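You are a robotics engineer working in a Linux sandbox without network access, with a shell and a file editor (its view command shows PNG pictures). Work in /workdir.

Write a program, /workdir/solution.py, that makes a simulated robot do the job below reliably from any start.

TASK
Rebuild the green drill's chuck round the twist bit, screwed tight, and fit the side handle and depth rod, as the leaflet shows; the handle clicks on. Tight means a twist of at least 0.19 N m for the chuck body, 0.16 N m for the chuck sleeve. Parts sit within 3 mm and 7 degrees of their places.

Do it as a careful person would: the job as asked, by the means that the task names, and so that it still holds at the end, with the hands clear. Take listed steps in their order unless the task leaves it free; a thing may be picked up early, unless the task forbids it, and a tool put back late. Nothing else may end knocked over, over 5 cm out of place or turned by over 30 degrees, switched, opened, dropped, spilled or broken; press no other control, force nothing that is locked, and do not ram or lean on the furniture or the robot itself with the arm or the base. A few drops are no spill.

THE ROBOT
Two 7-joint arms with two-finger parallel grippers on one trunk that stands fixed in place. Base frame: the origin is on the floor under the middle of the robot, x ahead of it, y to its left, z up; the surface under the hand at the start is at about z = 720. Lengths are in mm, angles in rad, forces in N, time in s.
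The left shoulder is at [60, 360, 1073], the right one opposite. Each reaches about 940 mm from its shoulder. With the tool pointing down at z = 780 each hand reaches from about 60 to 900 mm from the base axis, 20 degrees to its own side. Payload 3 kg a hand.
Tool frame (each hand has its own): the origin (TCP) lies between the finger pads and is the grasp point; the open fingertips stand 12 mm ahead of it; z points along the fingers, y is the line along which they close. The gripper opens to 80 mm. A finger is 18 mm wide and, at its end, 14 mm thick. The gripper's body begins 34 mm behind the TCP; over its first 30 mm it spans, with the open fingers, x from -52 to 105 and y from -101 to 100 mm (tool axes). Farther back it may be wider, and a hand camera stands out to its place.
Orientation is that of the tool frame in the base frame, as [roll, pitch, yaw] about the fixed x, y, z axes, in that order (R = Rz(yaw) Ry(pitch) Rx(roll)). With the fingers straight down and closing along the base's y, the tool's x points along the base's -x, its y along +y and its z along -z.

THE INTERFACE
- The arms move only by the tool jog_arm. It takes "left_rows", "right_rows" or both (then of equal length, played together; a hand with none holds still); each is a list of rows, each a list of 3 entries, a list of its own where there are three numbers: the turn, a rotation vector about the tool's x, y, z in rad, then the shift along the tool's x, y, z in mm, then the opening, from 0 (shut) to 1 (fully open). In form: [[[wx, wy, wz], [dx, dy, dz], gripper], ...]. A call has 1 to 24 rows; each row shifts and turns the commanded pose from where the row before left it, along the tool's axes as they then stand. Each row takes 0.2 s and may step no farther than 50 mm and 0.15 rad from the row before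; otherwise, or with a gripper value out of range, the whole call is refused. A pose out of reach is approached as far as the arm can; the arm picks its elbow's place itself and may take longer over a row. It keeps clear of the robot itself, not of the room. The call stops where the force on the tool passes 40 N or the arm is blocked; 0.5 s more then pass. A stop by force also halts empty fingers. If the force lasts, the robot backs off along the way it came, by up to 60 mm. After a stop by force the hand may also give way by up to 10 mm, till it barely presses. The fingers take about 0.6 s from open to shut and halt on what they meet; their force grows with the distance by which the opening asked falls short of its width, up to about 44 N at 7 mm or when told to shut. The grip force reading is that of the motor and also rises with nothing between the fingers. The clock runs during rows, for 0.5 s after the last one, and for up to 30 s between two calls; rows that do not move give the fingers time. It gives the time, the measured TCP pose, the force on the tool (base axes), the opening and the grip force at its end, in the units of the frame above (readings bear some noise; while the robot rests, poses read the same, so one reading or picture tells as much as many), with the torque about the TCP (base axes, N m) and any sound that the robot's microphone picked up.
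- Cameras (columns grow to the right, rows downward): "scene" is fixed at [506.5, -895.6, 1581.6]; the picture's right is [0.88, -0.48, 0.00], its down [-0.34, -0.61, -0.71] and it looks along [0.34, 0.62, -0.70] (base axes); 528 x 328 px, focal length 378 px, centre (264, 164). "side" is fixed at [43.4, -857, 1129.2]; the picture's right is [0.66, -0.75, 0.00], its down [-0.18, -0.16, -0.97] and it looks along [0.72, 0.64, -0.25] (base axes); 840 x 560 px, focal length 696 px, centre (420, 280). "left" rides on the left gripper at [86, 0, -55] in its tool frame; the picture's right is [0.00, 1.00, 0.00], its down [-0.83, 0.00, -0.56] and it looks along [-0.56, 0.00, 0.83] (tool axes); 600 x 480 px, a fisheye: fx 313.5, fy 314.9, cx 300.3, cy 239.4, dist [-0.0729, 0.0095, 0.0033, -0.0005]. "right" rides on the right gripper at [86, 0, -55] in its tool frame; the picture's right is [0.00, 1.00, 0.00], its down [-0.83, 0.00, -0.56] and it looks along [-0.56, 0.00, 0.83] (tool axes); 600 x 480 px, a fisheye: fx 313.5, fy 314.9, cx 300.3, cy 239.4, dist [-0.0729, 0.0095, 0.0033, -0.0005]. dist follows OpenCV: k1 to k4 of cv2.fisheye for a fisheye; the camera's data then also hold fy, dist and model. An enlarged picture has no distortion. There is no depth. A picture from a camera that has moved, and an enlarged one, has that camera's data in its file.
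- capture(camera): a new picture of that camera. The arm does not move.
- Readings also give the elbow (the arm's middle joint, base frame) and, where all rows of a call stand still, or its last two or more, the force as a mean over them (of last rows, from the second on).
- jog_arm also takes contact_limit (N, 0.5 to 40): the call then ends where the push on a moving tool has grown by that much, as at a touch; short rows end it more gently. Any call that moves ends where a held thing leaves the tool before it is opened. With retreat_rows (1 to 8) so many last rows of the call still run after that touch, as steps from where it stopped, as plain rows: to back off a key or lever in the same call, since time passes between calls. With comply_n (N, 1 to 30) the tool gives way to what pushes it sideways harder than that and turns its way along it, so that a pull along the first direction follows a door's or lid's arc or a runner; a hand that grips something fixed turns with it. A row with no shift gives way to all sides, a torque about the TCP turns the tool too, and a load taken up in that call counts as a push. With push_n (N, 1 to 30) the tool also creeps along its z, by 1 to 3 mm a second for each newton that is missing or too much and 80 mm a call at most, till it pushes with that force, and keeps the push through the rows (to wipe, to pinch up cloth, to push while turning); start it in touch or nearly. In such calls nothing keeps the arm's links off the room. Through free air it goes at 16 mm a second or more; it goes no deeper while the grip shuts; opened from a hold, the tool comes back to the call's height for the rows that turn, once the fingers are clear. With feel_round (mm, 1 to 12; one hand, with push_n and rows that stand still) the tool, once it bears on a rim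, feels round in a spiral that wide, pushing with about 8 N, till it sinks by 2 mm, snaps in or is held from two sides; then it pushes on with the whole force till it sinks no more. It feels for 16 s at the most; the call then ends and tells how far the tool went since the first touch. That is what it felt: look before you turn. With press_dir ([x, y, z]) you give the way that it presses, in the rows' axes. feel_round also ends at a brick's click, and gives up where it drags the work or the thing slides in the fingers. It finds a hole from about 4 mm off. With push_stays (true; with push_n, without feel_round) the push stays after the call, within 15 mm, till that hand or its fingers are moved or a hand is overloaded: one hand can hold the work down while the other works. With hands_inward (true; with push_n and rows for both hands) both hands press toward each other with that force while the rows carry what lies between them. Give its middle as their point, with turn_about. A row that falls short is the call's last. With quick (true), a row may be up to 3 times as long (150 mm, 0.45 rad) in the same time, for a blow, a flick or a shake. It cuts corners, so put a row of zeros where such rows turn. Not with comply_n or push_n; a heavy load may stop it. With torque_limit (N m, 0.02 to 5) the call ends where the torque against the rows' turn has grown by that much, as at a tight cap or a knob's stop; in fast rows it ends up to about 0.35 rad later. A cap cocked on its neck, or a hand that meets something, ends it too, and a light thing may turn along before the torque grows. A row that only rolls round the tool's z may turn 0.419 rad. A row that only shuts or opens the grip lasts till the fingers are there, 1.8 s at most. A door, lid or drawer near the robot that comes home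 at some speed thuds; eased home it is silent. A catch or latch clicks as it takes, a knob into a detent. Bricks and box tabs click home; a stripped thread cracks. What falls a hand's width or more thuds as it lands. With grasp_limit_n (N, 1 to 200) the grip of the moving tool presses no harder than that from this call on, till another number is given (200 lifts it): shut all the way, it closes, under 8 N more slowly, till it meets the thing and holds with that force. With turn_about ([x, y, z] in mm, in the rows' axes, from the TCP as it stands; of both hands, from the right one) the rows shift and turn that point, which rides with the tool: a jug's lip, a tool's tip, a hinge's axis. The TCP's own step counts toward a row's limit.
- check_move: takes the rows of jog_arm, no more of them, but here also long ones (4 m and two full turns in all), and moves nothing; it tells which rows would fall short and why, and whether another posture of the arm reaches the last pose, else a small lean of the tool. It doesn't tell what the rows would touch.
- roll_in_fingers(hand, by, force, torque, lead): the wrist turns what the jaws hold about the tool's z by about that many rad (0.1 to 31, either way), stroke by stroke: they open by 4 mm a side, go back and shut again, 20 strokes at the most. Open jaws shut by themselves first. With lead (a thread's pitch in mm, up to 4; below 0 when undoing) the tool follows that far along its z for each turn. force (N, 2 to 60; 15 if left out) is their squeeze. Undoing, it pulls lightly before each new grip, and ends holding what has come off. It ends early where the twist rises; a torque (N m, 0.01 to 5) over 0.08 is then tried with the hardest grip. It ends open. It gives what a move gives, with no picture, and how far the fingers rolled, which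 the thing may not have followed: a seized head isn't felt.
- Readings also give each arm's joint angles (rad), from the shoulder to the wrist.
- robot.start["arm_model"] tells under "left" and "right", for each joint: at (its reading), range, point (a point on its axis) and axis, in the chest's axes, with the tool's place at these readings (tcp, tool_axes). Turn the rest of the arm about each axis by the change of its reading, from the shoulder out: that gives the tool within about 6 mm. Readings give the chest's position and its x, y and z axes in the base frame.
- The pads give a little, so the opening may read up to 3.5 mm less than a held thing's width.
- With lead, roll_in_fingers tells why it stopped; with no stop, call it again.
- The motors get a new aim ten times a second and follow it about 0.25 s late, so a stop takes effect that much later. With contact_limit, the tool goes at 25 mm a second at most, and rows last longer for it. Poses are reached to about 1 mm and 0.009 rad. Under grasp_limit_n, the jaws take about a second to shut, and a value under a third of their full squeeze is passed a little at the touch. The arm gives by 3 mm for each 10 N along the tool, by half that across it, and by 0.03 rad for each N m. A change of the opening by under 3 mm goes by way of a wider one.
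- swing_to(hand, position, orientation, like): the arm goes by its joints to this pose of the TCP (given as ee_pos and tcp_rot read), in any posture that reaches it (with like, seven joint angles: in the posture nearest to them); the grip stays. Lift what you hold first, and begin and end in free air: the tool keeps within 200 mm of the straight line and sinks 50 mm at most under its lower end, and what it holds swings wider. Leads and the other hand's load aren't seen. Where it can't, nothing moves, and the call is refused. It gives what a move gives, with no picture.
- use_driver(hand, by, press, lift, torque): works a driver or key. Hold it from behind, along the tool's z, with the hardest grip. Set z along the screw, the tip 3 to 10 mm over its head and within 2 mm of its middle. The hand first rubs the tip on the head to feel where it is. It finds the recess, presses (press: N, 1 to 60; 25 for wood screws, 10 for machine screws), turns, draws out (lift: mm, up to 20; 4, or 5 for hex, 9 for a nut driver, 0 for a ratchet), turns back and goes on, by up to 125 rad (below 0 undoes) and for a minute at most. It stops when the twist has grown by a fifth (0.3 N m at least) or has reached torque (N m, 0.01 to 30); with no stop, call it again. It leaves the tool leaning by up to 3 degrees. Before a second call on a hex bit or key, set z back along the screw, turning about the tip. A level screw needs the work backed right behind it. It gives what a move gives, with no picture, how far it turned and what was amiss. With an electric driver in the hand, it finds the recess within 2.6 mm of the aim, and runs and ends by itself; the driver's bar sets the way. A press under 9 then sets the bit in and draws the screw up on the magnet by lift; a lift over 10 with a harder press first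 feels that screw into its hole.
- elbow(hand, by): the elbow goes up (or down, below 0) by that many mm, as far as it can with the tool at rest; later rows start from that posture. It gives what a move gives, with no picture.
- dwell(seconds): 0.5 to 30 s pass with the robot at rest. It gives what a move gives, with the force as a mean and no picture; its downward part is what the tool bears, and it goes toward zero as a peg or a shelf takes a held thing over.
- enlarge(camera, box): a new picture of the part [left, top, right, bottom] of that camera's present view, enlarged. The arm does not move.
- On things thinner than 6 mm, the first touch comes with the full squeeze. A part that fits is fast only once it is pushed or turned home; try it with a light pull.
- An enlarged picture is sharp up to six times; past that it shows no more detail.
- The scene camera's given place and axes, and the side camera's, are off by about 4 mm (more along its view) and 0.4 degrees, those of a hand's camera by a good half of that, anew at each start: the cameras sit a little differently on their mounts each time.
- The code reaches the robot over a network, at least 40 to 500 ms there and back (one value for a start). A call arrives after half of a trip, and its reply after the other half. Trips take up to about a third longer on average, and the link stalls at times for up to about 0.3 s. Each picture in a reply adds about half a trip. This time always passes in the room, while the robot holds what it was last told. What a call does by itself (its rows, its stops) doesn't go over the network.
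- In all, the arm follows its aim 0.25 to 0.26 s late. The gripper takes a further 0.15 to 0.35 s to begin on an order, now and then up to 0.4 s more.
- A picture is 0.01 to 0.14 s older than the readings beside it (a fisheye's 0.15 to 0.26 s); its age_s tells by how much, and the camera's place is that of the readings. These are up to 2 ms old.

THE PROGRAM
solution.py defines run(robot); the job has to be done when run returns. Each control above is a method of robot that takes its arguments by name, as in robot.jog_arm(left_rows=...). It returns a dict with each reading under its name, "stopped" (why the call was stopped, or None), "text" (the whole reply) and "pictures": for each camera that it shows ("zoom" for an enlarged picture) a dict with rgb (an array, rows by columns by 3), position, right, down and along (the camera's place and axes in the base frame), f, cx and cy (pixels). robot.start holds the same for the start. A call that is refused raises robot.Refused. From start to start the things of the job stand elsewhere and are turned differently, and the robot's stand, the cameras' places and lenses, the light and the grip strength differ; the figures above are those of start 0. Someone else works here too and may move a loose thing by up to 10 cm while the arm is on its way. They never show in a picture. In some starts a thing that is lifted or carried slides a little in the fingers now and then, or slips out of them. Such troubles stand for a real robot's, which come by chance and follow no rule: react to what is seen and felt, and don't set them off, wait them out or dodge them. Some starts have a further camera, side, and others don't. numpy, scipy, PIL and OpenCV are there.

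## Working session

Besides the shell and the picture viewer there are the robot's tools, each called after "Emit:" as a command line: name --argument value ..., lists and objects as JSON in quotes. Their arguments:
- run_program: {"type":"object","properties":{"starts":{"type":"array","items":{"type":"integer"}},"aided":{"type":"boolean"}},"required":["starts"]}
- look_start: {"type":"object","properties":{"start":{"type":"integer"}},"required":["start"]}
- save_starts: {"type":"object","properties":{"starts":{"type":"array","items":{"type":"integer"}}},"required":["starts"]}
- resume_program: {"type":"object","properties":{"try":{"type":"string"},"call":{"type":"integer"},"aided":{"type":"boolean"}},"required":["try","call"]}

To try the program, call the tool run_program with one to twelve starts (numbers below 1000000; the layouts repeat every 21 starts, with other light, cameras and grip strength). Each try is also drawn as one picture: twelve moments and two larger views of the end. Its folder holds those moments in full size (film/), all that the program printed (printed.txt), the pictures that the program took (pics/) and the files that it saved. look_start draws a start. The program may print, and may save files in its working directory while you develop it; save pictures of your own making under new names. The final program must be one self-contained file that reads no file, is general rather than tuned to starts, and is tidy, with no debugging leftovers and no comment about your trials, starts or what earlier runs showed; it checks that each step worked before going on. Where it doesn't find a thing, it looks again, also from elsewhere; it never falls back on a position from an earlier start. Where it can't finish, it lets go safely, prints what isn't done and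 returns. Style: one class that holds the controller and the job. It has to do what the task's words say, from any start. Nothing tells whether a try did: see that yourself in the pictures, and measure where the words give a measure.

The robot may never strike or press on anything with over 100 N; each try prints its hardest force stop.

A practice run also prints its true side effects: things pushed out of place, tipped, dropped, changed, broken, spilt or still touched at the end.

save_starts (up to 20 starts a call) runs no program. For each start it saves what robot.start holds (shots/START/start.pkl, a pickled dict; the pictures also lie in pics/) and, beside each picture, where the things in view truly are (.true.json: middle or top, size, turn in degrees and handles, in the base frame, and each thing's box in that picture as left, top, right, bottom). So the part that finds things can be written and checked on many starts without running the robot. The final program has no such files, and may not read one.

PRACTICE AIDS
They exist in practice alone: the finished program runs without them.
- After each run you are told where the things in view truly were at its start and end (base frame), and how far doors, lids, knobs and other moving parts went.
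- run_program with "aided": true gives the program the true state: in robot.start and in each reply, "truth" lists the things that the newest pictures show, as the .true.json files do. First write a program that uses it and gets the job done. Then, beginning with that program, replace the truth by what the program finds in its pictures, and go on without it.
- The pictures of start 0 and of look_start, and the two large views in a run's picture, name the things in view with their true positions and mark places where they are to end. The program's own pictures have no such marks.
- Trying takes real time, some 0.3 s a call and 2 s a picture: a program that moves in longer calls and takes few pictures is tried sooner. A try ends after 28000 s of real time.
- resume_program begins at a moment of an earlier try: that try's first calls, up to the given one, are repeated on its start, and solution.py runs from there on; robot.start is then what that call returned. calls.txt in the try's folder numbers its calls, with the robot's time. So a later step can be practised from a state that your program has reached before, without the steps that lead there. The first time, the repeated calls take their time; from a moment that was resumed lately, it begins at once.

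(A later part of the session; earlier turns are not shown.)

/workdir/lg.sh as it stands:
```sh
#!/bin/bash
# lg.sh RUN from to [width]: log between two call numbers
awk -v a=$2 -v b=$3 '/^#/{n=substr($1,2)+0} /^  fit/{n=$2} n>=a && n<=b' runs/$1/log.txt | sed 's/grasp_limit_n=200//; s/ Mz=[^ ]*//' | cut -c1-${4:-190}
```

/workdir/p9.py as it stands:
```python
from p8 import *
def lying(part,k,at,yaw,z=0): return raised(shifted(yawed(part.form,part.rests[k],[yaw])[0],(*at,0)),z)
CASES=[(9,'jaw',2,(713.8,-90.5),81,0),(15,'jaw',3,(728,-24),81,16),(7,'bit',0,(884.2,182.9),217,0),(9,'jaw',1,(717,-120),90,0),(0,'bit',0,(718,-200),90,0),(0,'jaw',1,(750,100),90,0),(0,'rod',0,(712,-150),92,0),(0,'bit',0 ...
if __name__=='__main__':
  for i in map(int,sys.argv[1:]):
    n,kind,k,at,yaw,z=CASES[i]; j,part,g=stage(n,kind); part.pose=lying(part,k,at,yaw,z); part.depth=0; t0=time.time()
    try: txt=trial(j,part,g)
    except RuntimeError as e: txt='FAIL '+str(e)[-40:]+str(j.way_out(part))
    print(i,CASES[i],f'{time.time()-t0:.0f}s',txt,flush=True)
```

```bash
cd /workdir; ./lg.sh 037_start96 357 386 170 | awk '!/refit/ || /share=0.[9]/' | grep -v settle;  grep -h "plan depth rod" runs/037*/log.txt | cut -c1-160 | sort | uniq | head -30; ./lg.sh 037_start95 408 428 170 | awk '!/refit/ || /share=0.[9]/' | grep -v settle
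```

```text
#357 t=789.1 tighten<screw  right=3 p=[774.9 -130.0 973.1] F=[0.5 -1.3 0.0] w=42.3  
#358 t=790.5 tighten<screw  right=3 p=[774.9 -129.9 973.1] F=[0.5 -3.1 -0.3] w=42.3  
#359 t=791.9 grip<screw  right=1  p=[774.8 -129.3 973.5] F=[-0.6 0.3 1.1] w=59.9  
#360 t=793.8 lift<screw  right=5 p=[775.3 -128.6 1007.4] F=[0.3 0.1 -0.5] w=59.9  
  fit 362 sits SLEEVE [ 780.23 -129.55  955.52] yaw-0.1 tilt0.5 share=0.90 err[0.4 0.4 0.5] true yaw-128.0 tilt0 z[955.0, 991.0]
  plan depth rod left grip 2 at [824.  73. 841. -45. -26.   0. -60.] to [ 777. -170. 1023.    9.  -51.    0.   10.] True 0.62 0.90 cpu2.1
#363 t=803.8 travel<park  right=24 p=[619.5 -241.9 1037.2] F=[-0.3 -0.4 -0.1] w=59.9 cpu2.4 
#364 t=809.4 travel<park  right=24 p=[480.3 -380.9 1035.1] F=[0.1 0.3 0.6] w=59.9  
#365 t=813.8 unwind<park swing_to hand=right p=[479.9 -379.8 1033.3] F=[-0.1 -0.7 -0.6] w=59.9  
#366 t=819.7 travel<take  left=24 p=[819.8 82.5 861.7] F=[0.0 0.8 0.9] w=28.3  
#367 t=820.8 travel<take  left=1 p=[824.8 73.3 853.3] F=[-0.7 -0.6 0.0] w=28.3  
#369 t=823.4 take<fetch  left=3 cl=5 p=[824.2 72.8 842.0] F=[0.0 -0.4 1.2] w=28.3  
#370 t=824.8 grip<take  left=1  p=[823.8 72.2 841.7] F=[-0.2 -0.5 -1.0] w=5.3  
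#371 t=827.8 fetch<fit_rod  left=11 p=[823.5 72.1 884.0] F=[0.0 1.1 0.3] w=5.3  
>>> 371 Trouble: the left hand has no free way.
>>> 371 Trouble: the left hand has no free way.
>>> 371 Trouble: the left hand has no free way.
#372 t=834.5 travel<carry  left=11 p=[598.7 45.2 883.8] F=[0.3 -0.1 -0.3] w=5.3 cpu3.6 
  fit 375 refit_hold ROD [599.53  40.58 763.94] yaw-74.4 tilt0.3 share=0.99 err[ 0.7 -2.1 -0.6] true yaw-103.0 tilt0 z[765.0, 890.0]
  fit 375 refit_hold ROD [599.89  39.3  763.88] yaw-74.4 tilt2.1 share=0.97 err[ 0.5 -1.5 -0.7] true yaw-103.0 tilt0 z[765.0, 890.0]
  fit 375 refit_hold ROD [600.7   36.4  762.86] yaw-74.4 tilt3.8 share=0.96 err[ 0.8 -2.6 -1.8] true yaw-103.0 tilt0 z[765.0, 890.0]
#376 t=840.0 set_down<put_aside  left=8 cl=4 p=[597.6 48.8 846.5] F=[-0.2 -1.2 -0.1] w=5.3  
#377 t=843.2 set_down<put_aside  left=16 cl=2 p=[597.6 49.0 838.9] F=[-0.6 0.0 0.6] w=5.3  stopped in row 12: CONTACT
#378 t=844.7 grip<let_go  left=1  p=[597.6 49.0 838.9] F=[-0.5 -0.1 0.4] w=28.2  
#379 t=846.3 lift<let_go  left=4 p=[597.3 49.0 869.9] F=[-0.5 -0.3 -0.3] w=28.2  
  plan depth rod right grip 0 at [597.  46. 837. -16. -34.   0. -24.] to [ 779. -172. 1023.   33.  -19.    0.   60.] True 0.60 0.54 cpu2.0
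#380 t=854.1 travel<park  left=24 p=[481.0 376.8 1035.3] F=[0.8 0.2 -0.3] w=28.2 cpu2.1 
#381 t=855.1 travel<park  left=1 p=[479.8 378.6 1036.4] F=[-0.8 0.4 -0.3] w=28.2  
#382 t=856.8 unwind<park swing_to hand=left p=[480.4 380.0 1033.8] F=[-0.6 0.4 -0.8] w=28.2  
#383 t=861.3 travel<take  right=17 p=[595.4 45.2 869.2] F=[-0.2 -0.2 -0.5] w=28.4  
  fit 386 take ROD [599.47  38.86 720.01] yaw-24.4 tilt0.2 share=0.13 err[ 7.7 63.9 56.5] true yaw167.0 tilt93 z[713.0, 739.0]
>>> 386 Trouble: the depth rod is not where it was.
  plan depth rod left grip 0 at [824. 122. 842. -33. -19.   0. -60.] to [ 778. -120. 1024.    7.  -37.    0.   10.] True 0.44 0.74 cpu2.1
  plan depth rod left grip 0 at [824. 123. 841. -33. -19.   0. -60.] to [ 778. -120. 1023.    7.  -37.    0.   10.] True 0.44 0.76 cpu2.1
  plan depth rod left grip 0 at [824. 172. 841. -33. -19.   0. -60.] to [ 777.  -70. 1023.   12.  -36.    0.   19.] True 0.44 0.58 cpu1.7
  plan depth rod left grip 0 at [825. 122. 841. -33. -19.   0. -60.] to [ 779. -120. 1023.    7.  -37.    0.   11.] True 0.44 0.78 cpu2.0
  plan depth rod left grip 0 at [825. 122. 841. -33. -19.   0. -60.] to [ 779. -120. 1024.    7.  -37.    0.   11.] True 0.44 0.78 cpu2.2
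  plan depth rod left grip 0 at [825. 172. 841. -33. -19.   0. -60.] to [ 779.  -71. 1023.   13.  -36.    0.   20.] True 0.44 0.58 cpu1.9
  plan depth rod left grip 0 at [825. 172. 841. -33. -19.   0. -60.] to [ 779.  -71. 1024.   14.  -35.    0.   21.] True 0.44 0.58 cpu1.6
  plan depth rod left grip 2 at [824.  72. 841. -45. -26.   0. -60.] to [ 777. -170. 1022.    9.  -51.    0.   10.] True 0.62 0.90 cpu2.0
  plan depth rod left grip 2 at [824.  73. 841. -45. -26.   0. -60.] to [ 776. -170. 1023.    7.  -52.    0.    8.] True 0.62 0.83 cpu2.3
  plan depth rod left grip 2 at [824.  73. 841. -45. -26.   0. -60.] to [ 777. -170. 1023.    9.  -51.    0.   10.] True 0.62 0.90 cpu2.1
  plan depth rod left grip 2 at [825.  73. 840. -45. -26.   0. -60.] to [ 778. -170. 1023.    2.  -52.    0.    2.] True 0.62 1.03 cpu2.1
  plan depth rod left grip 2 at [825.  73. 841. -45. -26.   0. -60.] to [ 778. -170. 1023.   10.  -51.    0.   11.] True 0.62 0.93 cpu2.2
  plan depth rod left grip 3 at [ 574.  -23.  735.   45.  -26.    0. -120.] to [ 769. -170. 1016.    0.  -41.    0.    0.] True 2.83 2.22 cpu0.6
  plan depth rod left grip 3 at [601. 118. 735. -52.   2.   0.  88.] to [ 769. -170. 1016.    0.  -41.    0.    0.] True 2.60 1.89 cpu0.5
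  plan depth rod left grip 3 at [611.   7. 735.  52.   2.  -0. -88.] to [ 770. -122. 1016.    7.  -40.    0.   10.] True 3.05 1.61 cpu0.7
  plan depth rod left grip 3 at [624.  36. 735. -45.  26.   0.  60.] to [ 770. -168. 1016.   -7.  -41.    0.  -10.] True 3.32 2.14 cpu0.6
  plan depth rod left grip 3 at [634. 101. 735. -13.  50.   0.  15.] to [ 771. -124. 1016.   15.  -38.    0.   21.] True 2.88 1.74 cpu0.7
  plan depth rod left grip 5 at [647. -23. 733.   0.   0.   0.  42.] to [621.  32. 733.   0.   0.   0.  60.] False 2.23 6.56 cpu1.0
  plan depth rod left grip 9 at [ 642.  -89.  733.    0.    0.    0. -140.] to [599.  69. 733.   0.   0.   0. -92.] False 1.32 1.07 cpu3.7
  plan depth rod left grip 9 at [682.  -5. 735. -26. -15.   0. -60.] to [600.  93. 735. -30.  -1.   0. -88.] False 1.40 1.42 cpu5.4
  plan depth rod right grip 0 at [ 654. -126.  837.   37.   -7.    0.   80.] to [ 779. -122. 1023.   33.  -19.    0.   60.] True 0.51 0.58 cpu3.2
  plan depth rod right grip 0 at [597.  46. 837. -16. -34.   0. -24.] to [ 779. -172. 1023.   33.  -19.    0.   60.] True 0.60 0.54 cpu2.0
  plan depth rod right grip 0 at [823. 119. 842.  19. -33.   0.  30.] to [ 881. -153.  856.   48.  -14.    0.   68.] True 0.61 0.69 cpu1.1
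  plan depth rod right grip 0 at [823. 119. 842.  19. -33.   0.  30.] to [ 881. -153.  856.   48.  -14.    0.   68.] True 0.61 0.69 cpu1.2
  plan depth rod right grip 0 at [824. 119. 841.  19. -33.   0.  30.] to [ 882. -152.  856.   48.  -14.    0.   68.] True 0.63 0.71 cpu1.1
  plan depth rod right grip 7 at [587. -68. 733.   0.   0.   0.  84.] to [577. -18. 733.   0.   0.   0.  60.] False 2.67 6.88 cpu1.3
  plan depth rod right grip 9 at [ 673. -154.  733.    0.    0.    0.  -20.] to [565.  85. 733.   0.   0.   0.  16.] False 1.70 1.60 cpu4.9
  plan depth rod right grip 9 at [ 674. -186.  733.    0.    0.    0.   -0.] to [599.  69. 733.   0.   0.   0.  79.] False 1.29 1.24 cpu4.9
#408 t=813.4 grip<take  left=1  p=[823.4 72.3 840.8] F=[-0.1 0.2 -0.3] w=5.2  
#409 t=816.3 fetch<fit_rod  left=11 p=[824.9 72.8 883.6] F=[0.0 -0.3 -0.1] w=5.2  
>>> 409 Trouble: the left hand has no free way.
>>> 409 Trouble: the left hand has no free way.
#410 t=824.4 travel<carry  left=24 p=[652.9 -131.0 1045.0] F=[0.7 0.0 -0.7] w=5.2 cpu2.6 
#411 t=826.3 travel<carry  left=6 p=[653.2 -172.7 1067.5] F=[-0.5 -0.8 -0.4] w=5.2  
#412 t=832.3 travel<side_views  right=24 p=[616.1 -329.3 1090.8] F=[0.4 0.1 1.3] w=79.7  
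#413 t=834.0 travel<side_views  right=5 p=[656.4 -323.6 1098.4] F=[0.5 0.9 -0.5] w=79.7  
  fit 415 side_views SLEEVE [ 779.37 -129.68  955.58] yaw0.2 tilt0.0 share=0.88 err[-0.6  0.3  0.6] true yaw140.0 tilt0 z[955.0, 991.0]
  fit 418 refit_hold ROD [ 656.15 -172.74  952.04] yaw0.4 tilt0.5 share=0.90 err[ 0.5 -0.1  0.5] true yaw-29.0 tilt0 z[952.0, 1077.0]
#419 t=843.6 travel<park  right=24 p=[341.4 -378.4 1032.7] F=[-0.1 -0.2 0.7] w=79.7 cpu1.6 
#420 t=845.2 travel<park  right=5 p=[478.0 -378.4 1031.9] F=[-0.1 0.0 0.2] w=79.7  
#421 t=847.1 travel<carry  left=5 p=[775.1 -167.6 1066.7] F=[0.2 -0.9 -0.6] w=5.2  
#425 t=854.7 stick_in<fit_rod  left=19 cl=3 p=[776.8 -170.4 1021.7] F=[1.0 0.6 0.5] w=5.2  stopped in row 19: CONTACT
#426 t=856.2 press<stick_in  left=4 push_n=10 p=[776.6 -170.4 1021.7] F=[1.2 1.6 11.2] w=5.2  
#427 t=857.7 grip<let_go  left=1  p=[776.5 -170.4 1021.6] F=[-0.4 -0.4 0.3] w=22.2  
#428 t=859.0 lift<let_go  left=3 p=[777.0 -170.4 1034.9] F=[0.0 1.1 -0.3] w=22.2  
```

```bash
cd /workdir; wc -l p8.py p9.py p10.py; cat p10.py; head -40 p8.py
```

```text
  31 p8.py
   9 p9.py
  14 p10.py
  54 total
from p8 import *
from p9 import lying
rng=np.random.default_rng(int(sys.argv[1]))
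for it in range(int(sys.argv[2])):
    kind=rng.choice(['bit','rod']); n=int(rng.integers(21)); j,part,g=stage(n,kind); off=j.drill[1,3]+130
    at=(rng.uniform(580,680),off+rng.uniform(-260,200)); yaw=rng.uniform(-180,180)
    part.pose=lying(part,0,at,yaw); part.depth=0; t0=time.time(); txt=''
    for _ in range(5):
        r=j.plan(part,g)
        if r is None: txt+=' NONE'; break
        w,e,last=r; txt+=f" {w.hand[0]}{([x is w.grip for x in part.grips]+[True]).index(True) if not w.grip.rough else 'ROUGH'}"
        if last: txt+=f" final {np.round(split(w.hand,w.place@w.grip.pose)[3:]/DEG)} {np.round(split(w.hand,e.place@w.grip.pose)[3:]/DEG)}"; break
        part.pose=e.place
    print(n,kind,np.round(at),'yaw%.0f'%yaw,f'{time.time()-t0:.0f}s',txt,flush=True)
# coverage: dropped parts near the fixtures.  p8.py seed n kinds [x0 x1]
from p1 import *
def stage(n,kind):
    j=setup(n); D=j.drill; B=upright(D[:3,3]+3.85*UP,n*17*DEG)
    goals=[D@pose((0,0,-22)),raised(B,6),*[B@upright(yaw=k*120*DEG)@pose((SLOT,0,18)) for k in range(3)],raised(B,18),raised(B,16),D@pose((LUG,0,-22+RING_TOP-30))]
    k={'handle':0,'body':1,'jaw':3,'bit':5,'sleeve':6,'rod':7}[kind]
    for part,g in zip(j.parts[:k],goals): part.pose=B if part is j.body else g; part.depth=0
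    return j,j.parts[k],goals[k]
def trial(j,part,g):
    txt=''
    for _ in range(4):
        r=j.plan(part,g)
        if r is None:
            sh=j.way_out(part); h,T=j.fingertip_on(part,sh); txt+=f' DRAG{h[0]}{sh[:2].round()}'; part.pose=shifted(part.pose,sh); continue
        w,e,last=r; txt+=f" {w.hand[0]}{([g is w.grip for g in part.grips]+[True]).index(True) if not w.grip.rough else 'ROUGH'}"
        return txt
    raise RuntimeError(txt+' endless')
if __name__=='__main__':
  rng=np.random.default_rng(int(sys.argv[1])); x0,x1=map(float,sys.argv[4:6])
  for it in range(int(sys.argv[2])):
    kind=rng.choice(sys.argv[3].split(',')); n=int(rng.integers(21)); j,part,g=stage(n,kind); off=j.drill[1,3]+130
    for _ in range(500):
        k=rng.integers(len(part.rests)); yaw=rng.uniform(-180,180); at=np.r_[rng.uniform(x0,x1),off+rng.uniform(-260,230),0]
        P=shifted(yawed(part.form,part.rests[k],[yaw])[0],at); G=j.ground(apply(P,part.skin)); 
        if np.ptp(G)>0: continue
        P=raised(P,G[0]); part.pose=P; part.depth=0
        if cKDTree(j.obstacles(part)).query(apply(P,part.skin))[0].min()>3 and cKDTree(np.vstack([skin(j.bulk[:-1],6)])[:,:2]).query(apply(P,part.skin)[:,:2])[0].min()>1: break
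    t0=time.time()
    try: txt=trial(j,part,g)
    except RuntimeError as e: txt='FAIL '+str(e)[-40:]
    print(n,kind,'rest',k,'at',(at[:2]-(0,off)).round(),'z%.0f'%G[0],'yaw%.0f'%yaw,f'{time.time()-t0:.0f}s',txt,flush=True)
```

```bash
cd /workdir; wc a.py b.py main.py; cat build.sh; cat solution.py; head -c 28000 a.py
```

```text
   748   5431  38312 a.py
   940   6164  51565 b.py
  1688  11595  89877 main.py
  3376  23190 179754 total
#!/bin/bash
cd /workdir; cat a.py b.py > main.py; python -m pyflakes main.py 2>/dev/null; python -c "import main"
import sys; sys.path.insert(0,'/workdir')
import dev
def run(robot): dev.go(robot)
"""Rebuilds the drill's chuck round the twist bit and fits the side handle and the depth rod.

Lengths are in mm and angles in rad. A pose is a 4 x 4 matrix; a hold is the pose of a part in the
tool's frame. Things are found as patches in the hand cameras' pictures and measured by fitting
their edges. A part that no hand can take straight to its place is set down and gripped anew.
"""
from functools import partial
from itertools import islice, product
from types import SimpleNamespace as Record

import cv2
import numpy as np
from scipy.sparse.csgraph import shortest_path
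from scipy.spatial import ConvexHull, cKDTree
from scipy.spatial.transform import Rotation as Rot

DEG = np.pi / 180
UP = np.array([0.0, 0.0, 1.0])
DOWN = np.diag([-1.0, 1.0, -1.0])
SIDE = {'right': 1, 'left': -1}
TABLE = 720.0
PAD = 3.8                   # the pads' middle along the tool's z
LEAST_ROOM = 3.0            # what the hand keeps from things that it is not to touch


# ---------------------------------------------------------------- poses

def pose(p=(0, 0, 0), turn=(0, 0, 0)):
    T = np.eye(4)
    T[:3, :3] = turn if np.ndim(turn) == 2 else Rot.from_rotvec(turn).as_matrix()
    T[:3, 3] = p
    return T


def upright(p=(0, 0, 0), yaw=0.0):
    return pose(p, yaw * UP)


def inv(T):
    return np.linalg.inv(T)


def apply(T, X):
    return np.asarray(X, float) @ T[:3, :3].T + T[:3, 3]


def shifted(T, by):
    return pose(by) @ T


def raised(T, by):
    return shifted(T, by * UP)


def turned(T, centre, turn):
    return pose(centre, turn) @ shifted(T, -np.asarray(centre))


def yaw_of(T):
    return np.arctan2(T[1, 0], T[0, 0])


def wrap(a, period=2 * np.pi):
    return (a + period / 2) % period - period / 2


def gap(A, B):
    """The distance and the angle between two poses."""
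    return np.linalg.norm(A[:3, 3] - B[:3, 3]), Rot.from_matrix(A[:3, :3].T @ B[:3, :3]).magnitude()


def swing(a, b):
    """The shortest turn from the direction a to the direction b, as a rotation vector."""
    axis = np.cross(a, b)
    size = np.linalg.norm(axis)
    return (axis / size if size > 1e-9 else np.array([0.0, 1.0, 0.0])) * np.arctan2(size, np.dot(a, b))


def tool_at(p, yaw=0.0, lean=0.0, back=PAD):
    """A tool pose with p between the pads. The camera sits opposite to yaw; the fingers lean toward yaw."""
    R = Rot.from_euler('ZY', [yaw, -lean]).as_matrix() @ DOWN
    return pose(np.asarray(p, float) - back * R[:, 2], R)


def wrist_yaw(hand, T):
    """The yaw of one or more tool poses, within that wrist's range."""
    middle = SIDE[hand] * 62 * DEG
    return middle + wrap(np.arctan2(-T[..., 1, 0] - T[..., 0, 1], T[..., 1, 1] - T[..., 0, 0]) - middle)


def split(hand, T):
    """A tool pose as position, lean (a rotation vector) and yaw."""
    return np.r_[T[:3, 3], swing(-UP, T[:3, 2]), wrist_yaw(hand, T)]


def line(hand, A, B, step, turn, eased=False):
    """The poses after A on the straight way to B; if eased, they close up toward both ends."""
    a = split(hand, A)
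    d = split(hand, B) - a
    n = max(np.linalg.norm(d[:3]) / step, (np.linalg.norm(d[3:6]) + abs(d[6])) / turn, 0.1)
    n = int(np.ceil(1.5 * n + 1 if eased else n))
    s = np.arange(1, n + 1) / n
    s = s * s * (3 - 2 * s) if eased else s
    return [pose(v[:3], v[3:6]) @ upright(yaw=v[6]) @ pose(turn=DOWN) for v in a + np.outer(s, d)]


# ---------------------------------------------------------------- shapes
# A shape has convex solids, whose outline is seen, and marks: edges on its faces. An edge is
# sampled as rows of point, direction and the normal of its face.

def lathe(*profile, at=(0, 0)):
    a = np.arange(48) * np.pi / 24
    return np.vstack([np.c_[at[0] + r * np.cos(a), at[1] + r * np.sin(a), np.full(48, z)] for r, z in profile])


def mirrored(*corners):
    return np.array([(x, s * y, z) for x, y, z in corners for s in (-1, 1)], float)


def block(lo, hi):
    return np.array(list(product(*zip(lo, hi))), float)


def circle(r, z, n, at=(0, 0), flank=False, normal=UP):
    a = (np.arange(n) + 0.5) * 2 * np.pi / n
    out = np.c_[np.cos(a), np.sin(a), np.zeros(n)]
    return np.c_[r * out + (*at, z), np.cross(UP, out), out if flank else np.tile(normal, (n, 1))]


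def segment(a, b, n, normal=UP):
    a, b = np.array(a, float), np.array(b, float)
    along = np.linspace(0.15, 0.85, n)[:, None]
    return np.c_[a + along * (b - a), np.tile(np.r_[(b - a) / np.linalg.norm(b - a), normal], (n, 1))]


def polygon(corners, n, normal=UP):
    return np.vstack([segment(a, b, n, normal) for a, b in zip(corners, np.roll(corners, -1, 0))])


def rectangle(lo, hi, z, n, flank=False):
    E = polygon([(lo[0], lo[1], z), (hi[0], lo[1], z), (hi[0], hi[1], z), (lo[0], hi[1], z)], n)
    return np.c_[E[:, :6], np.cross(E[:, 3:6], UP)] if flank else E


def creases(solid, step):
    hull, found = ConvexHull(solid), []
    for i, k in np.ndindex(hull.neighbors.shape):
        a, b = solid[np.delete(hull.simplices[i], k)]
        n, m = hull.equations[[i, hull.neighbors[i, k]], :3]
        if i < hull.neighbors[i, k] and n @ m < 0.98 and np.linalg.norm(a - b) > 2.5:
            found.append(segment(a, b, int(np.linalg.norm(a - b) / step), n + m))
    return np.vstack(found)


def shape(solids=(), marks=(), step=1.5, floor=-np.inf):
    """step: the spacing of the outline's samples; floor: the height under which it is hidden."""
    marks = np.vstack(marks) if len(marks) else np.zeros((0, 9))
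    points = np.vstack([*solids, marks[:, :3]])
    return Record(solids=list(solids), marks=marks, step=step, floor=floor, points=points,
                  middle=(points.min(0) + points.max(0)) / 2, size=np.ptp(points, axis=0).max(),
                  long_axis=np.ptp(points, axis=0).argmax())


def sunk(form, depth):
    """A shape that stands that deep in a hole."""
    return shape(form.solids, step=form.step, floor=depth + 1) if depth else form


def finger_edges(width, side):
    ends = np.array([[(7.91, 9.6, 10.22), (8.49, 9.41, -4.6)], [(9.04, 8.1, -4.82), (-8.88, 8.1, -4.87)],
                     [(8.51, 0, -4.6), (8.49, 9.41, -4.6)], [(-8.46, -0.11, -4.88), (-8.88, 8.1, -4.87)],
                     [(5.85, -0.21, 12.33), (8.34, 14.18, 10.8)], [(8.34, 14.18, 10.8), (8.21, 14.45, -5.25)]])
    return np.vstack([segment(a, b, 14, (1, 0, 0)) for a, b in (ends + (0, width / 2, 0)) * (1, side, 1)])


def finger_solids(width):
    """The fingers and the near part of the gripper's body, as the hand's camera sees them."""
    w = width / 2
    tip = block((-9.3, w - 0.5, -5.5), (9.3, w + 15, 12.8))
    shank = np.vstack([block((-9.5, w + 7.5, -5), (9.5, w + 17, -5)), block((-12, w + 15, -36), (12, w + 32, -22))])
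    return [s * (1, side, 1) for s in (tip, shank) for side in (-1, 1)] + [block((-25, -60, -60), (25, 60, -34))]


def hand_boxes(width):
    """Boxes round the two fingertips, the fingers, the gripper's body, its camera and the wrist, in the tool's frame."""
    w = width / 2
    finger = np.array([[(-8.5, w, -5), (8.5, w + 14.5, 12.3)], [(-9.5, w + 8, -13), (9.5, w + 21, -5)],
                       [(-10, w + 10, -34), (10, w + 27, -13)]])
    rest = [[(-25, -103, -112), (25, 103, -34)], [(-30, -70, -112), (30, 70, -60)],
            [(-15, 40, -130), (15, 103, -112)], [(-52, -22, -90), (-25, 22, -46)],
            [(72, -16, -90), (96, 16, -49.5)], [(96, -16, -90), (111, 16, -64)], [(25, -10, -108), (74, 10, -70)],
            [(0, -70, -152), (55, -20, -108)], [(25, -92, -152), (80, -45, -108)], [(-47, -24, -280), (47, 24, -108)],
            [(-24, -47, -280), (24, 47, -108)], [(-37, -37, -280), (37, 37, -108)]]
    return np.array([np.sort(box * (1, side, 1), 0) for box in finger for side in (-1, 1)] + rest)


# The drill's frame lies on top of its collar, with x along the pistol grip.
NOSE_HEIGHT = 220.0
LANE, TABLE_EDGE = -125.0, -250.0       # along the drill's y: the open strip in front of it, and where the table ends
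NOSE = shape(marks=[circle(4.9, 16.9, 24), circle(8.9, 3.85, 30, flank=True), circle(8.9, 0, 24, flank=True),
                    circle(19.55, 0, 60, flank=True), circle(21.4, -1.8, 60, flank=True),
                    circle(21.4, -21.9, 60, flank=True), circle(26.9, -21.9, 50, flank=True)])
PLATE = block((-71, -58, -220), (188, 73, -204))
PLATE_SCREWS = [(175, -45), (-56, -45), (175, 59), (-56, 59)]
DRILL = shape(marks=[np.delete(rectangle(PLATE[0], PLATE[-1], -204, 24), np.s_[48:72], 0), NOSE.marks[::3],
                     *[circle(5, -203, 10, at) for at in PLATE_SCREWS[:3]]])
DRILL_BULK = [lathe((9, 0), (5, 17)), lathe((27, -22), (21.4, 0)),
              lathe((28, -22), (38, -60), (42, -85), (42, -204)), block((30, -24, -204), (160, 24, -135)),
              block((-45, 33, -204), (45, 60, -60)), block((65, 20, -204), (180, 72, -160))]

# The leaflet's frame lies in the middle of its lower edge, with y toward its back.
PAGE = np.array([(-210, 0, 0), (210, 0, 0), (210, 134, 265), (-210, 134, 265)], float)
LEAFLET = shape(marks=[polygon(PAGE, 30, (0, -0.89, 0.45))])
LEAFLET_BULK = np.vstack([PAGE, PAGE[:2] + (0, 193, 0)])

# Each part's frame lies in the middle of its foot (the handle's: under its ring, x toward the lug).
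RING_TOP, LUG = 18.3, 39.8
HANDLE = shape(
    [lathe((28.85, 0), (28.85, RING_TOP)), block((27, -7.4, 0), (47.5, 7.4, RING_TOP)),
     block((-46, -9, 0), (-27, 9, RING_TOP)),
     lathe((10, 42), (14.9, 48), (14.9, 134), (12, 138))[:, ::-1] * (-1, 1, 1) + (0, 0, 15)],
    [circle(21.65, RING_TOP, 60), circle(3.3, RING_TOP, 16, (LUG, 0)),
     circle(21.65, 0, 60, normal=-UP), circle(3.3, 0, 16, (LUG, 0), normal=-UP)], step=3)

BODY_TOP, SLOT, SLOT_DEPTH = 33.0, 9.15, 15.0
SLOTS = [rectangle((4.86, -3.3), (13.44, 3.3), BODY_TOP, 7) @ np.kron(np.eye(3), upright(yaw=k * 120 * DEG)[:3, :3])
         for k in range(3)]
FACE = shape(marks=[circle(3.3, BODY_TOP, 20), circle(14.3, BODY_TOP, 36), *SLOTS])
BODY = shape([lathe((18.4, 0), (19.4, 1), (19.4, 8)), lathe((15.2, 8), (15.2, 32), (14.3, BODY_TOP))],
             [FACE.marks[:56]], step=2)

SLEEVE = shape([lathe((20.5, 0), (21.3, 1.5), (21.3, 21), (14.06, 36))],
               [circle(10.67, 36, 40), circle(14.06, 36, 40)], step=2)

JAW = shape([mirrored((3, 2, 0), (-3, 2, 0), (4, 3, 1.2), (-4, 3, 1.2), (4, 3, 16), (-4, 3, 16)),
             mirrored((4, 3, 16), (4, 3, 18.3), (-3.6, 3, 16), (-6, 0.8, 16), (-0.6, 3, 30.7), (-3.6, 3, 30.7),
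                      (-6, 0.8, 30.7), (-1.25, 2.3, 32), (-2.5, 2.3, 32), (-4.9, 0.6, 32))], step=0.6)
CREASED_JAW = shape(JAW.solids, [creases(solid, 0.9) for solid in JAW.solids], JAW.step)

FLUTED = 0.07               # the least flicker of brightness along the bit's flutes
BIT = shape([lathe((2.6, 0), (2.87, 0.5), (2.87, 91), (0.3, 93))], step=1.2)
ROD = shape([lathe((2.6, 0), (2.96, 0.5), (2.96, 124.5), (2.6, 125)), lathe((7.5, 30), (7.5, 42))], step=1.2)

# The rack's frame lies in the middle of its top, with x along the rows of holes.
RACK_HEIGHT = 34.0
RACK_BULK = block((-85, -45, -RACK_HEIGHT), (85, 45, 0))
HOLES = [(-50, -25, -9), (0, -25, -9), (50, -25, -9), (0, 25, -28), (60, 25, -29)]
RACK_SCREWS = [(75, 0), (-75, 0)]
BURR = lathe((3, 0), (3, 32), at=(-60, 25))
RACK = shape([solid + hole for form, hole in zip((JAW, JAW, JAW, BIT, ROD), HOLES) for solid in form.solids],
             [rectangle(RACK_BULK[0], RACK_BULK[-1], 0, 24), rectangle(RACK_BULK[0], RACK_BULK[-1], -RACK_HEIGHT, 20, True),
              *[circle(4.5, 1, 10, at) for at in RACK_SCREWS]], step=4, floor=1)


def edges(form, eye, hiders=()):
    """The edges of a shape that are seen from eye: rows of point and direction."""
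    look = form.middle - eye
    look /= np.linalg.norm(look)
    right = np.cross(look, (0.31, 0.52, 0.79))
    right /= np.linalg.norm(right)
    plane = np.c_[right, np.cross(look, right)]

    def flat(X):
        return (X - eye) @ plane / np.maximum((X - eye) @ look, 1)[:, None]

    def outside(E, hull):
        return (flat(E[:, :3]) @ hull.equations[:, :2].T + hull.equations[:, 2]).max(1) > 1e-3

    hulls = [ConvexHull(flat(s)) for s in form.solids]
    found = [form.marks[((eye - form.marks[:, :3]) * form.marks[:, 6:]).sum(1) > 0, :6]]
    for solid, hull in zip(form.solids, hulls):
        corner = solid[hull.vertices]
        side = np.roll(corner, -1, 0) - corner
        length = np.linalg.norm(side, axis=1)
        s = np.arange(form.step / 2, length.sum(), form.step)
        i = np.searchsorted(np.cumsum(length), s)
        along = side[i] / length[i, None]
        E = np.c_[corner[i] + along * (s - np.cumsum(length)[i] + length[i])[:, None], along]
        for other in hulls:
            if other is not hull:
                E = E[outside(E, other)]
        found.append(E[E[:, 2] > form.floor])
    E = np.vstack(found)
    for solid in hiders:
        E = E[outside(E, ConvexHull(flat(solid)))]
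    return E


# ---------------------------------------------------------------- fitting shapes to pictures

def view_of(picture, camera, hiders=()):
    """A picture with its lens, its camera's pose and the solids that may hide a part of it."""
    return Record(log=cv2.GaussianBlur(np.log(picture['rgb'].astype(np.float32) + 12), (0, 0), 1), camera=camera,
                  f=(picture['f'], picture.get('fy') or picture['f']), dist=picture.get('dist'),
                  centre=(picture['cx'], picture['cy']), hiders=list(hiders), maps={})


def pixels(view, x, y, z):
    """The column and the row of points that are given in the camera's frame."""
    scale = 1 / np.maximum(z, 1)
    if view.dist is not None:
        r = np.hypot(x, y) * scale + 1e-9
        scale = scale * np.arctan(r) * np.polyval([*view.dist[::-1], 1], np.arctan(r) ** 2) / r
    return x * scale * view.f[0] + view.centre[0], y * scale * view.f[1] + view.centre[1]


def project(view, X):
    return np.stack(pixels(view, *np.moveaxis(apply(inv(view.camera), X), -1, 0)), -1)


def seen_edges(view, form, T):
    hiders = [apply(inv(T), s) for s in view.hiders]
    return edges(form, apply(inv(T), view.camera[:3, 3]), hiders)


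def in_picture(view, E, T):
    """Where edges lie in a picture, their normals, and which of them are inside it."""
    uv = project(view, apply(T, E[:, :3]))
    along = project(view, apply(T, E[:, :3] + 0.05 * E[:, 3:])) - uv
    along /= np.linalg.norm(along, axis=1, keepdims=True) + 1e-12
    inside = ((uv > 4) & (uv < np.array(view.log.shape[1::-1]) - 4)).all(1)
    return uv, along[:, ::-1] * (1, -1), inside


def scale_at(view, form, T):
    return view.f[0] / np.linalg.norm(apply(T, form.middle) - view.camera[:3, 3])


def nearest_edges(view, uv, normal, reach):
    """The offset along each normal to the best edge within reach pixels, and that edge's strength."""
    s = np.arange(-int(reach) - 2, int(reach) + 3.0)
    across = np.linspace(-3, 3, 5)[:, None] * (normal[:, None, None, ::-1] * (1, -1))
    at = (uv[:, None, None] + s[:, None, None] * normal[:, None, None] + across - 0.5).astype(np.float32)
    at = at.reshape(len(uv), -1, 2)
    colour = cv2.remap(view.log, at[..., 0], at[..., 1], cv2.INTER_LINEAR, borderMode=cv2.BORDER_REPLICATE)
    colour = colour.reshape(len(uv), len(s), 5, 3).mean(2)
    slope = np.linalg.norm(colour[:, 2:] - colour[:, :-2], axis=2)
    before, here, after = slope[:, :-2], slope[:, 1:-1], slope[:, 2:]
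    merit = ((here >= before) & (here >= after)) * np.minimum(here, 0.25) * np.exp(-1.4 * (s[2:-2] / reach) ** 2)
    best = np.arange(len(uv)), merit.argmax(1)
    a, b, c = before[best], here[best], after[best]
    offset = s[2:-2][best[1]] + np.clip(0.5 * (a - c) / (a - 2 * b + c - 1e-9), -0.5, 0.5)
    return offset, (merit[best] > 0) * np.clip((b - 0.02) / 0.06, 0, 1)


def fit(views, form, T, spread, about=None, reaches=(1.2, 0.8, 0.5, 0.3, 0.2), slack=0.0):
    """Refines the pose T of a shape. spread: how far it may be off (shift, turn) in the frame about;
    slack: by how much each view may show it thicker or thinner than it is.

    Returns the pose and the share of the shape's edges that the pictures bear out."""
    about = upright(apply(T, form.middle)) if about is None else about
    spread = np.asarray(spread, float)

    def placed(x):
        return about @ pose(*(x * spread).reshape(2, 3)) @ inv(about) @ T

    x, share, unit = np.zeros(6), 0.0, np.eye(6 + len(views))
    for reach in reaches:
        found = []
        for view, own in zip(views, unit[6:, 6:]):
            E = seen_edges(view, form, placed(x))
            uv, normal, inside = in_picture(view, E, placed(x))
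            if inside.sum() >= 8:
                E, uv, normal, scale = E[inside], uv[inside], normal[inside], scale_at(view, form, T)
                moved = [project(view, apply(placed(x + 1e-3 * e), E[:, :3])) - uv for e in np.eye(6)]
                slopes = np.c_[1e3 * (moved * normal).sum(2).T, np.tile(slack * scale * own, (len(E), 1))]
                far = max(3.0, reach * scale)
                found.append((slopes, *nearest_edges(view, uv, normal, far), np.full(len(E), far)))
        if not found:
            return T, 0.0
        J, miss, weight, size = map(np.concatenate, zip(*found))
        step = np.zeros(len(unit))
        for _ in range(12):
            w = 0.3 * weight / (1 + (4 * (miss - J @ step) / size) ** 2) ** 1.5
            step = np.linalg.solve(J.T @ (J * w[:, None]) + unit, J.T @ (w * miss) - x @ unit[:6])
        x = x + step[:6]
        share = np.mean(np.minimum(2 * weight, 1) * (abs(miss - J @ step) < 0.6 * size))
    return placed(x), share


def edge_maps(view, blur):
    """How clear an edge each pixel of a blurred picture shows, for each of 12 directions; the rim reads 0."""
    if blur not in view.maps:
        soft = cv2.GaussianBlur(view.log, (0, 0), blur) * blur
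        x, y = cv2.Sobel(soft, -1, 1, 0), cv2.Sobel(soft, -1, 0, 1)
        products = np.stack([np.einsum('uvc,uvc->uv', *pair) for pair in ((x, x), (x, y), (y, y))])
        products[:, [0, -1]] = products[:, :, [0, -1]] = 0
        c, s = np.cos(np.arange(12) * np.pi / 12), np.sin(np.arange(12) * np.pi / 12)
        view.maps[blur] = np.tanh(abs(np.tensordot(np.float32(np.c_[c * c, 2 * c * s, s * s]), products, 1)) ** 0.5)
    return view.maps[blur]


def matches(views, form, starts, grain, *spans):
    """Each start pose, shifted by up to each span either way to where its edges match best; the best first."""
    shifts = np.zeros((1, 3))
    for span in np.array(spans, float):
        n = int(np.ceil(np.linalg.norm(span) / grain))
        shifts = (shifts[:, None] + np.linspace(-1, 1, 2 * n + 1)[:, None] * span).reshape(-1, 3)
    merit = np.zeros((len(starts), len(shifts)))
    for view in views:
        maps = edge_maps(view, max(1, round(0.6 * grain * scale_at(view, form, starts[0]))))
        moves = np.float32(shifts @ view.camera[:3, :3]).T[..., None]
        for i, T in enumerate(starts):
            E = seen_edges(view, form, T)
            E = E[in_picture(view, E, T)[2]]
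            if len(E) < 8:
                continue
            E = E[::1 + len(E) // 150]
            direction = np.round(np.arctan2(*in_picture(view, E, T)[1].T[::-1]) * 12 / np.pi).astype(int) % 12
            u, v = pixels(view, *(np.float32(apply(inv(view.camera) @ T, E[:, :3])).T[:, None] + moves))
            merit[i] += maps.take(np.ravel_multi_index((direction, v.astype(int), u.astype(int)), maps.shape, 'clip')).mean(1)
    return [shifted(starts[i], shifts[merit[i].argmax()]) for i in np.argsort(-merit.max(1))]


def search(*arguments):
    return matches(*arguments)[0]


def yawed(form, T, degrees):
    """The pose T turned about the upright through the shape's middle by each of the angles."""
    return [turned(T, apply(T, form.middle), a * DEG * UP) for a in degrees]


def search_level(views, form, T, grain, span, yaws=(0,)):
    """Searches round the pose T in its level plane."""
    return search(views, form, yawed(form, T, yaws), grain, (span, 0, 0), (0, span, 0))


def refit_hold(views, part, T, hold):
    """The hold of a part in the tool at T as the views show it; it may have slid and swung between the pads.

    A jaw is seen edge on, which does not show a swing."""
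    down = T[:3, 1] * T[2, 1] - UP
    down /= np.linalg.norm(down)
    pads = pose(apply(T, (0, 0, PAD)), np.c_[np.cross(T[:3, 1], down), T[:3, 1], down])
    grain, thin, swings = max(0.5, part.form.step / 2), part.thin, part.form is not JAW
    notch = 3 * grain / np.linalg.norm(apply(hold, part.skin), axis=1).max()
    spread = (0.5 * swings, 0.4, 3, 0.03, 0.02 if thin else 0.04 * swings, 0.03)
    views = [view for view in views if not thin or np.linalg.norm((inv(T @ hold) @ view.camera)[:2, 3]) > 30]
    best, slid = (0.45, T @ hold), range(-8, 21, 4)
    stages = (([0], 0, 0.9), (slid, 6 * DEG, 0.7), (slid, 24 * DEG, 0))[int(thin):] if swings else [(slid, 0, 0)]
    for slides, turn, enough in stages:
        turns = notch * np.arange(-round(turn / notch), round(turn / notch) + 1)
        for by in slides:
            starts = [shifted(turned(T @ hold, pads[:3, 3], a * T[:3, 1]), by * down) for a in turns]
            P = search(views, part.form, starts, grain, (spread[0] + thin + 3 * turn) * pads[:3, 0], 1.8 * down)
            P, share = fit(views, part.form, P, spread, pads, slack=0.2 * thin)
            best = max(best, (share - 0.003 * abs(by) - turn / 4, P), key=lambda entry: entry[0])
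        if best[0] > enough:
            break
    return inv(T) @ best[1]


# ---------------------------------------------------------------- finding things on the table

CELL = 2.0
CHART = np.stack(np.meshgrid(np.arange(500, 1000, CELL), np.arange(-680, 540, CELL), [0.0], indexing='ij'), -1)[:, :, 0]


def chart(view, z, bulk=()):
    """A wide view redrawn on the heights z, as the colour's departure from the wood's; nan where hidden."""
    free = np.zeros(view.log.shape[:2], np.uint8)
    cv2.circle(free, tuple(int(c) for c in view.centre), int(0.98 * view.f[0]), 1, -1)
    free[int(0.85 * len(free)):] = 0
    for solid in (*view.hiders, *bulk):
        cv2.fillConvexPoly(free, cv2.convexHull(project(view, solid).astype(np.int32)), 0)
    uv = (project(view, CHART + np.multiply.outer(z, UP)) - 0.5).astype(np.float32)
    colour = cv2.remap(view.log, uv, None, cv2.INTER_LINEAR)
    colour[cv2.remap(free, uv, None, cv2.INTER_NEAREST) == 0] = np.nan
    return colour - np.nanmedian(colour[20:170], (0, 1))


def strongest(views, z, tint, size):
    """The place on the level z that is most strongly tinted over about size mm."""
    level = sum(np.clip(np.nan_to_num(chart(view, z) @ tint), 0, 0.5) for view in views)
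    level = cv2.GaussianBlur(level, (0, 0), size / CELL)
    return CHART[np.unravel_index(level.argmax(), level.shape)] + z * UP


def unlike_wood(colour, shade=0.0):
    """How surely a colour, given as its departure from the wood's, is that of steel or black plastic."""
    grey = colour[..., 2] - colour[..., 0]
    return np.clip(np.maximum((grey - 0.05) / 0.1, (3 * grey - colour.mean(-1) - shade - 0.25) / 0.4), 0, 1)


def patches(view, form, starts, bulk, ground):
    """Poses in which a part would cover a dark or grey patch of a wide view, with their scores.

    ground: for each cell of the chart, how far over the table a part would lie there; nan where it can't."""
    found, charts = [], {}
    for T in starts:
        middle = apply(T, form.middle)
        z = round(middle[2])
        if z not in charts:
            colour = chart(view, z + np.nan_to_num(ground), bulk)
            colour[np.isnan(ground)] = np.nan
            shade = cv2.medianBlur(np.clip(128 - 100 * np.nan_to_num(colour.mean(2)), 0, 255).astype(np.uint8), 61)
            charts[z] = np.nan_to_num(unlike_wood(colour, (shade - 128.0) / 100), nan=0.2).astype(np.float32)
        half = int(np.linalg.norm(np.ptp(form.points, axis=0)) / 2 / CELL) + 10
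        stamp = np.zeros((2 * half + 1,) * 2, np.uint8)
        for solid in form.solids:
            corners = np.round((apply(T, solid) - middle)[:, 1::-1] / CELL + half).astype(np.int32)
            cv2.fillConvexPoly(stamp, cv2.convexHull(corners), 1)
        away = cv2.distanceTransform(1 - stamp, cv2.DIST_L2, 3) * CELL
        border = (away > 3 + 0.15 * (z - TABLE)) & (away < 12 + 0.3 * (z - TABLE))
        score = cv2.filter2D(charts[z], -1, stamp / stamp.sum() - border / border.sum()) * ~np.isnan(ground)
        for i, k in np.argwhere((score > 0.25) & (score == cv2.dilate(score, np.ones((15, 15))))):
            found.append((score[i, k], shifted(T, CHART[i, k] - middle * (1, 1, 0) + ground[i, k] * UP)))
    return found


def colours(views, X):
    """The departure from each view's usual colour at the points X."""
    return np.array([cv2.remap(view.log, np.float32(project(view, X)[None] - 0.5), None, cv2.INTER_LINEAR,
                               borderMode=cv2.BORDER_REPLICATE)[0] - np.median(view.log[::8, ::8], (0, 1)) for view in views])


def flicker(views, P, z):
    """How much the brightness ripples along the bit at the pose P, from the height z on."""
    axis, ripples = apply(P, np.outer(np.arange(z, z + 28, 0.5), UP)), []
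    for view, by in product(views, (-1.2, 0, 1.2)):
        across = np.cross(view.camera[:3, 3] - P[:3, 3], P[:3, 2])
        shade = colours([view], axis + by * across / np.linalg.norm(across))[0].mean(1)
        ripples.append(abs((shade[24:] + shade[:-24]) / 2 - shade[12:-12]))
    return np.median(ripples)


def recognise(views, part, guess, propped):
    """The pose in which near views show a part that lies about like the guess, or None.

    It lies in one of its ways to rest or, if propped, with an end on something."""
    form = CREASED_JAW if part.form is JAW else part.form
    ground, tilt = apply(guess, form.points)[:, 2].min(), 0.15 * propped
    rests = [resting(form, rest[2, :3] + slope * rest[0, :3])
             for rest in part.rests for slope in ((-0.36, -0.18, 0.18, 0.36) if propped else [0])]
    for notches, grain, span, swerve in ((1, 2, 16, 0.26), (1 / 3, 0.6, 2.4, 0.085))[:2 - propped]:
        place = (*apply(guess, form.middle)[:2], ground - TABLE)
        starts = [P for rest in rests for P in yawed(form, shifted(rest, place), headings(part, rest, notches))
                  if not part.long or abs(np.cross(P[:3, form.long_axis], guess[:3, form.long_axis])[2]) < swerve]
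        found = matches(views, form, starts, grain, (span, 0, 0), (0, span, 0))
        guess = found[0]
    spread, reaches = (2, 2, 0.3 + 20 * tilt, tilt, tilt, 0.1), (5, 3.5, 2) * propped + (1.2, 0.8, 0.5, 0.3, 0.3)
    P, share = max((fit(views, form, P, spread, reaches=reaches) for P in found[:1 + 3 * propped]), key=lambda entry: entry[1])
    P = P if propped else raised(P, (guess - P)[2, 3])
    if share < (0.62 if form is HANDLE else 0.45 + tilt if part.long else 0.5):
        return None
    if form is ROD:
        return P if (colours(views, apply(P, np.outer((33, 36, 39), UP))) @ (1, -1, 0)).mean() > 0.3 else None
    if ground < TABLE + 2 * RACK_HEIGHT and unlike_wood(colours(views, apply(P, part.skin))).mean() < 0.5:
        return None
    if form is BIT:
        foot, tip = flicker(views, P, 4), flicker(views, P, 60)
        return None if max(foot, tip) < FLUTED else P @ pose((0, 0, BIT.size), (np.pi, 0, 0)) if foot > tip else P
    return P


def nested(views, part, nest):
    """The pose in which near views show a part that has dropped into a nest or sits cocked on its rim, or None."""
    high = min(nest.depth, 24) / 2
    tilts = product(range(-24, 25, 12), range(-24, 25, 12), [0])
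    tilts = product([0], (0, -9, -18, -27), range(-18, 19, 6)) if part.form is HANDLE else tilts
    straight = nest.hidden, high, 1.0, [(0, 0, 0)], 0.55
    cocked = (5, nest.hidden - 4, 3.0, tilts, 0.7) if nest.hidden else (0, high, 4.0, tilts, 0.55)
    for hidden, rise, play, turns, least in [straight, cocked][not nest.hidden:]:
        form, starts = sunk(part.form, hidden), [nest.pose @ pose(rise * UP, DEG * np.array(turn)) for turn 
```

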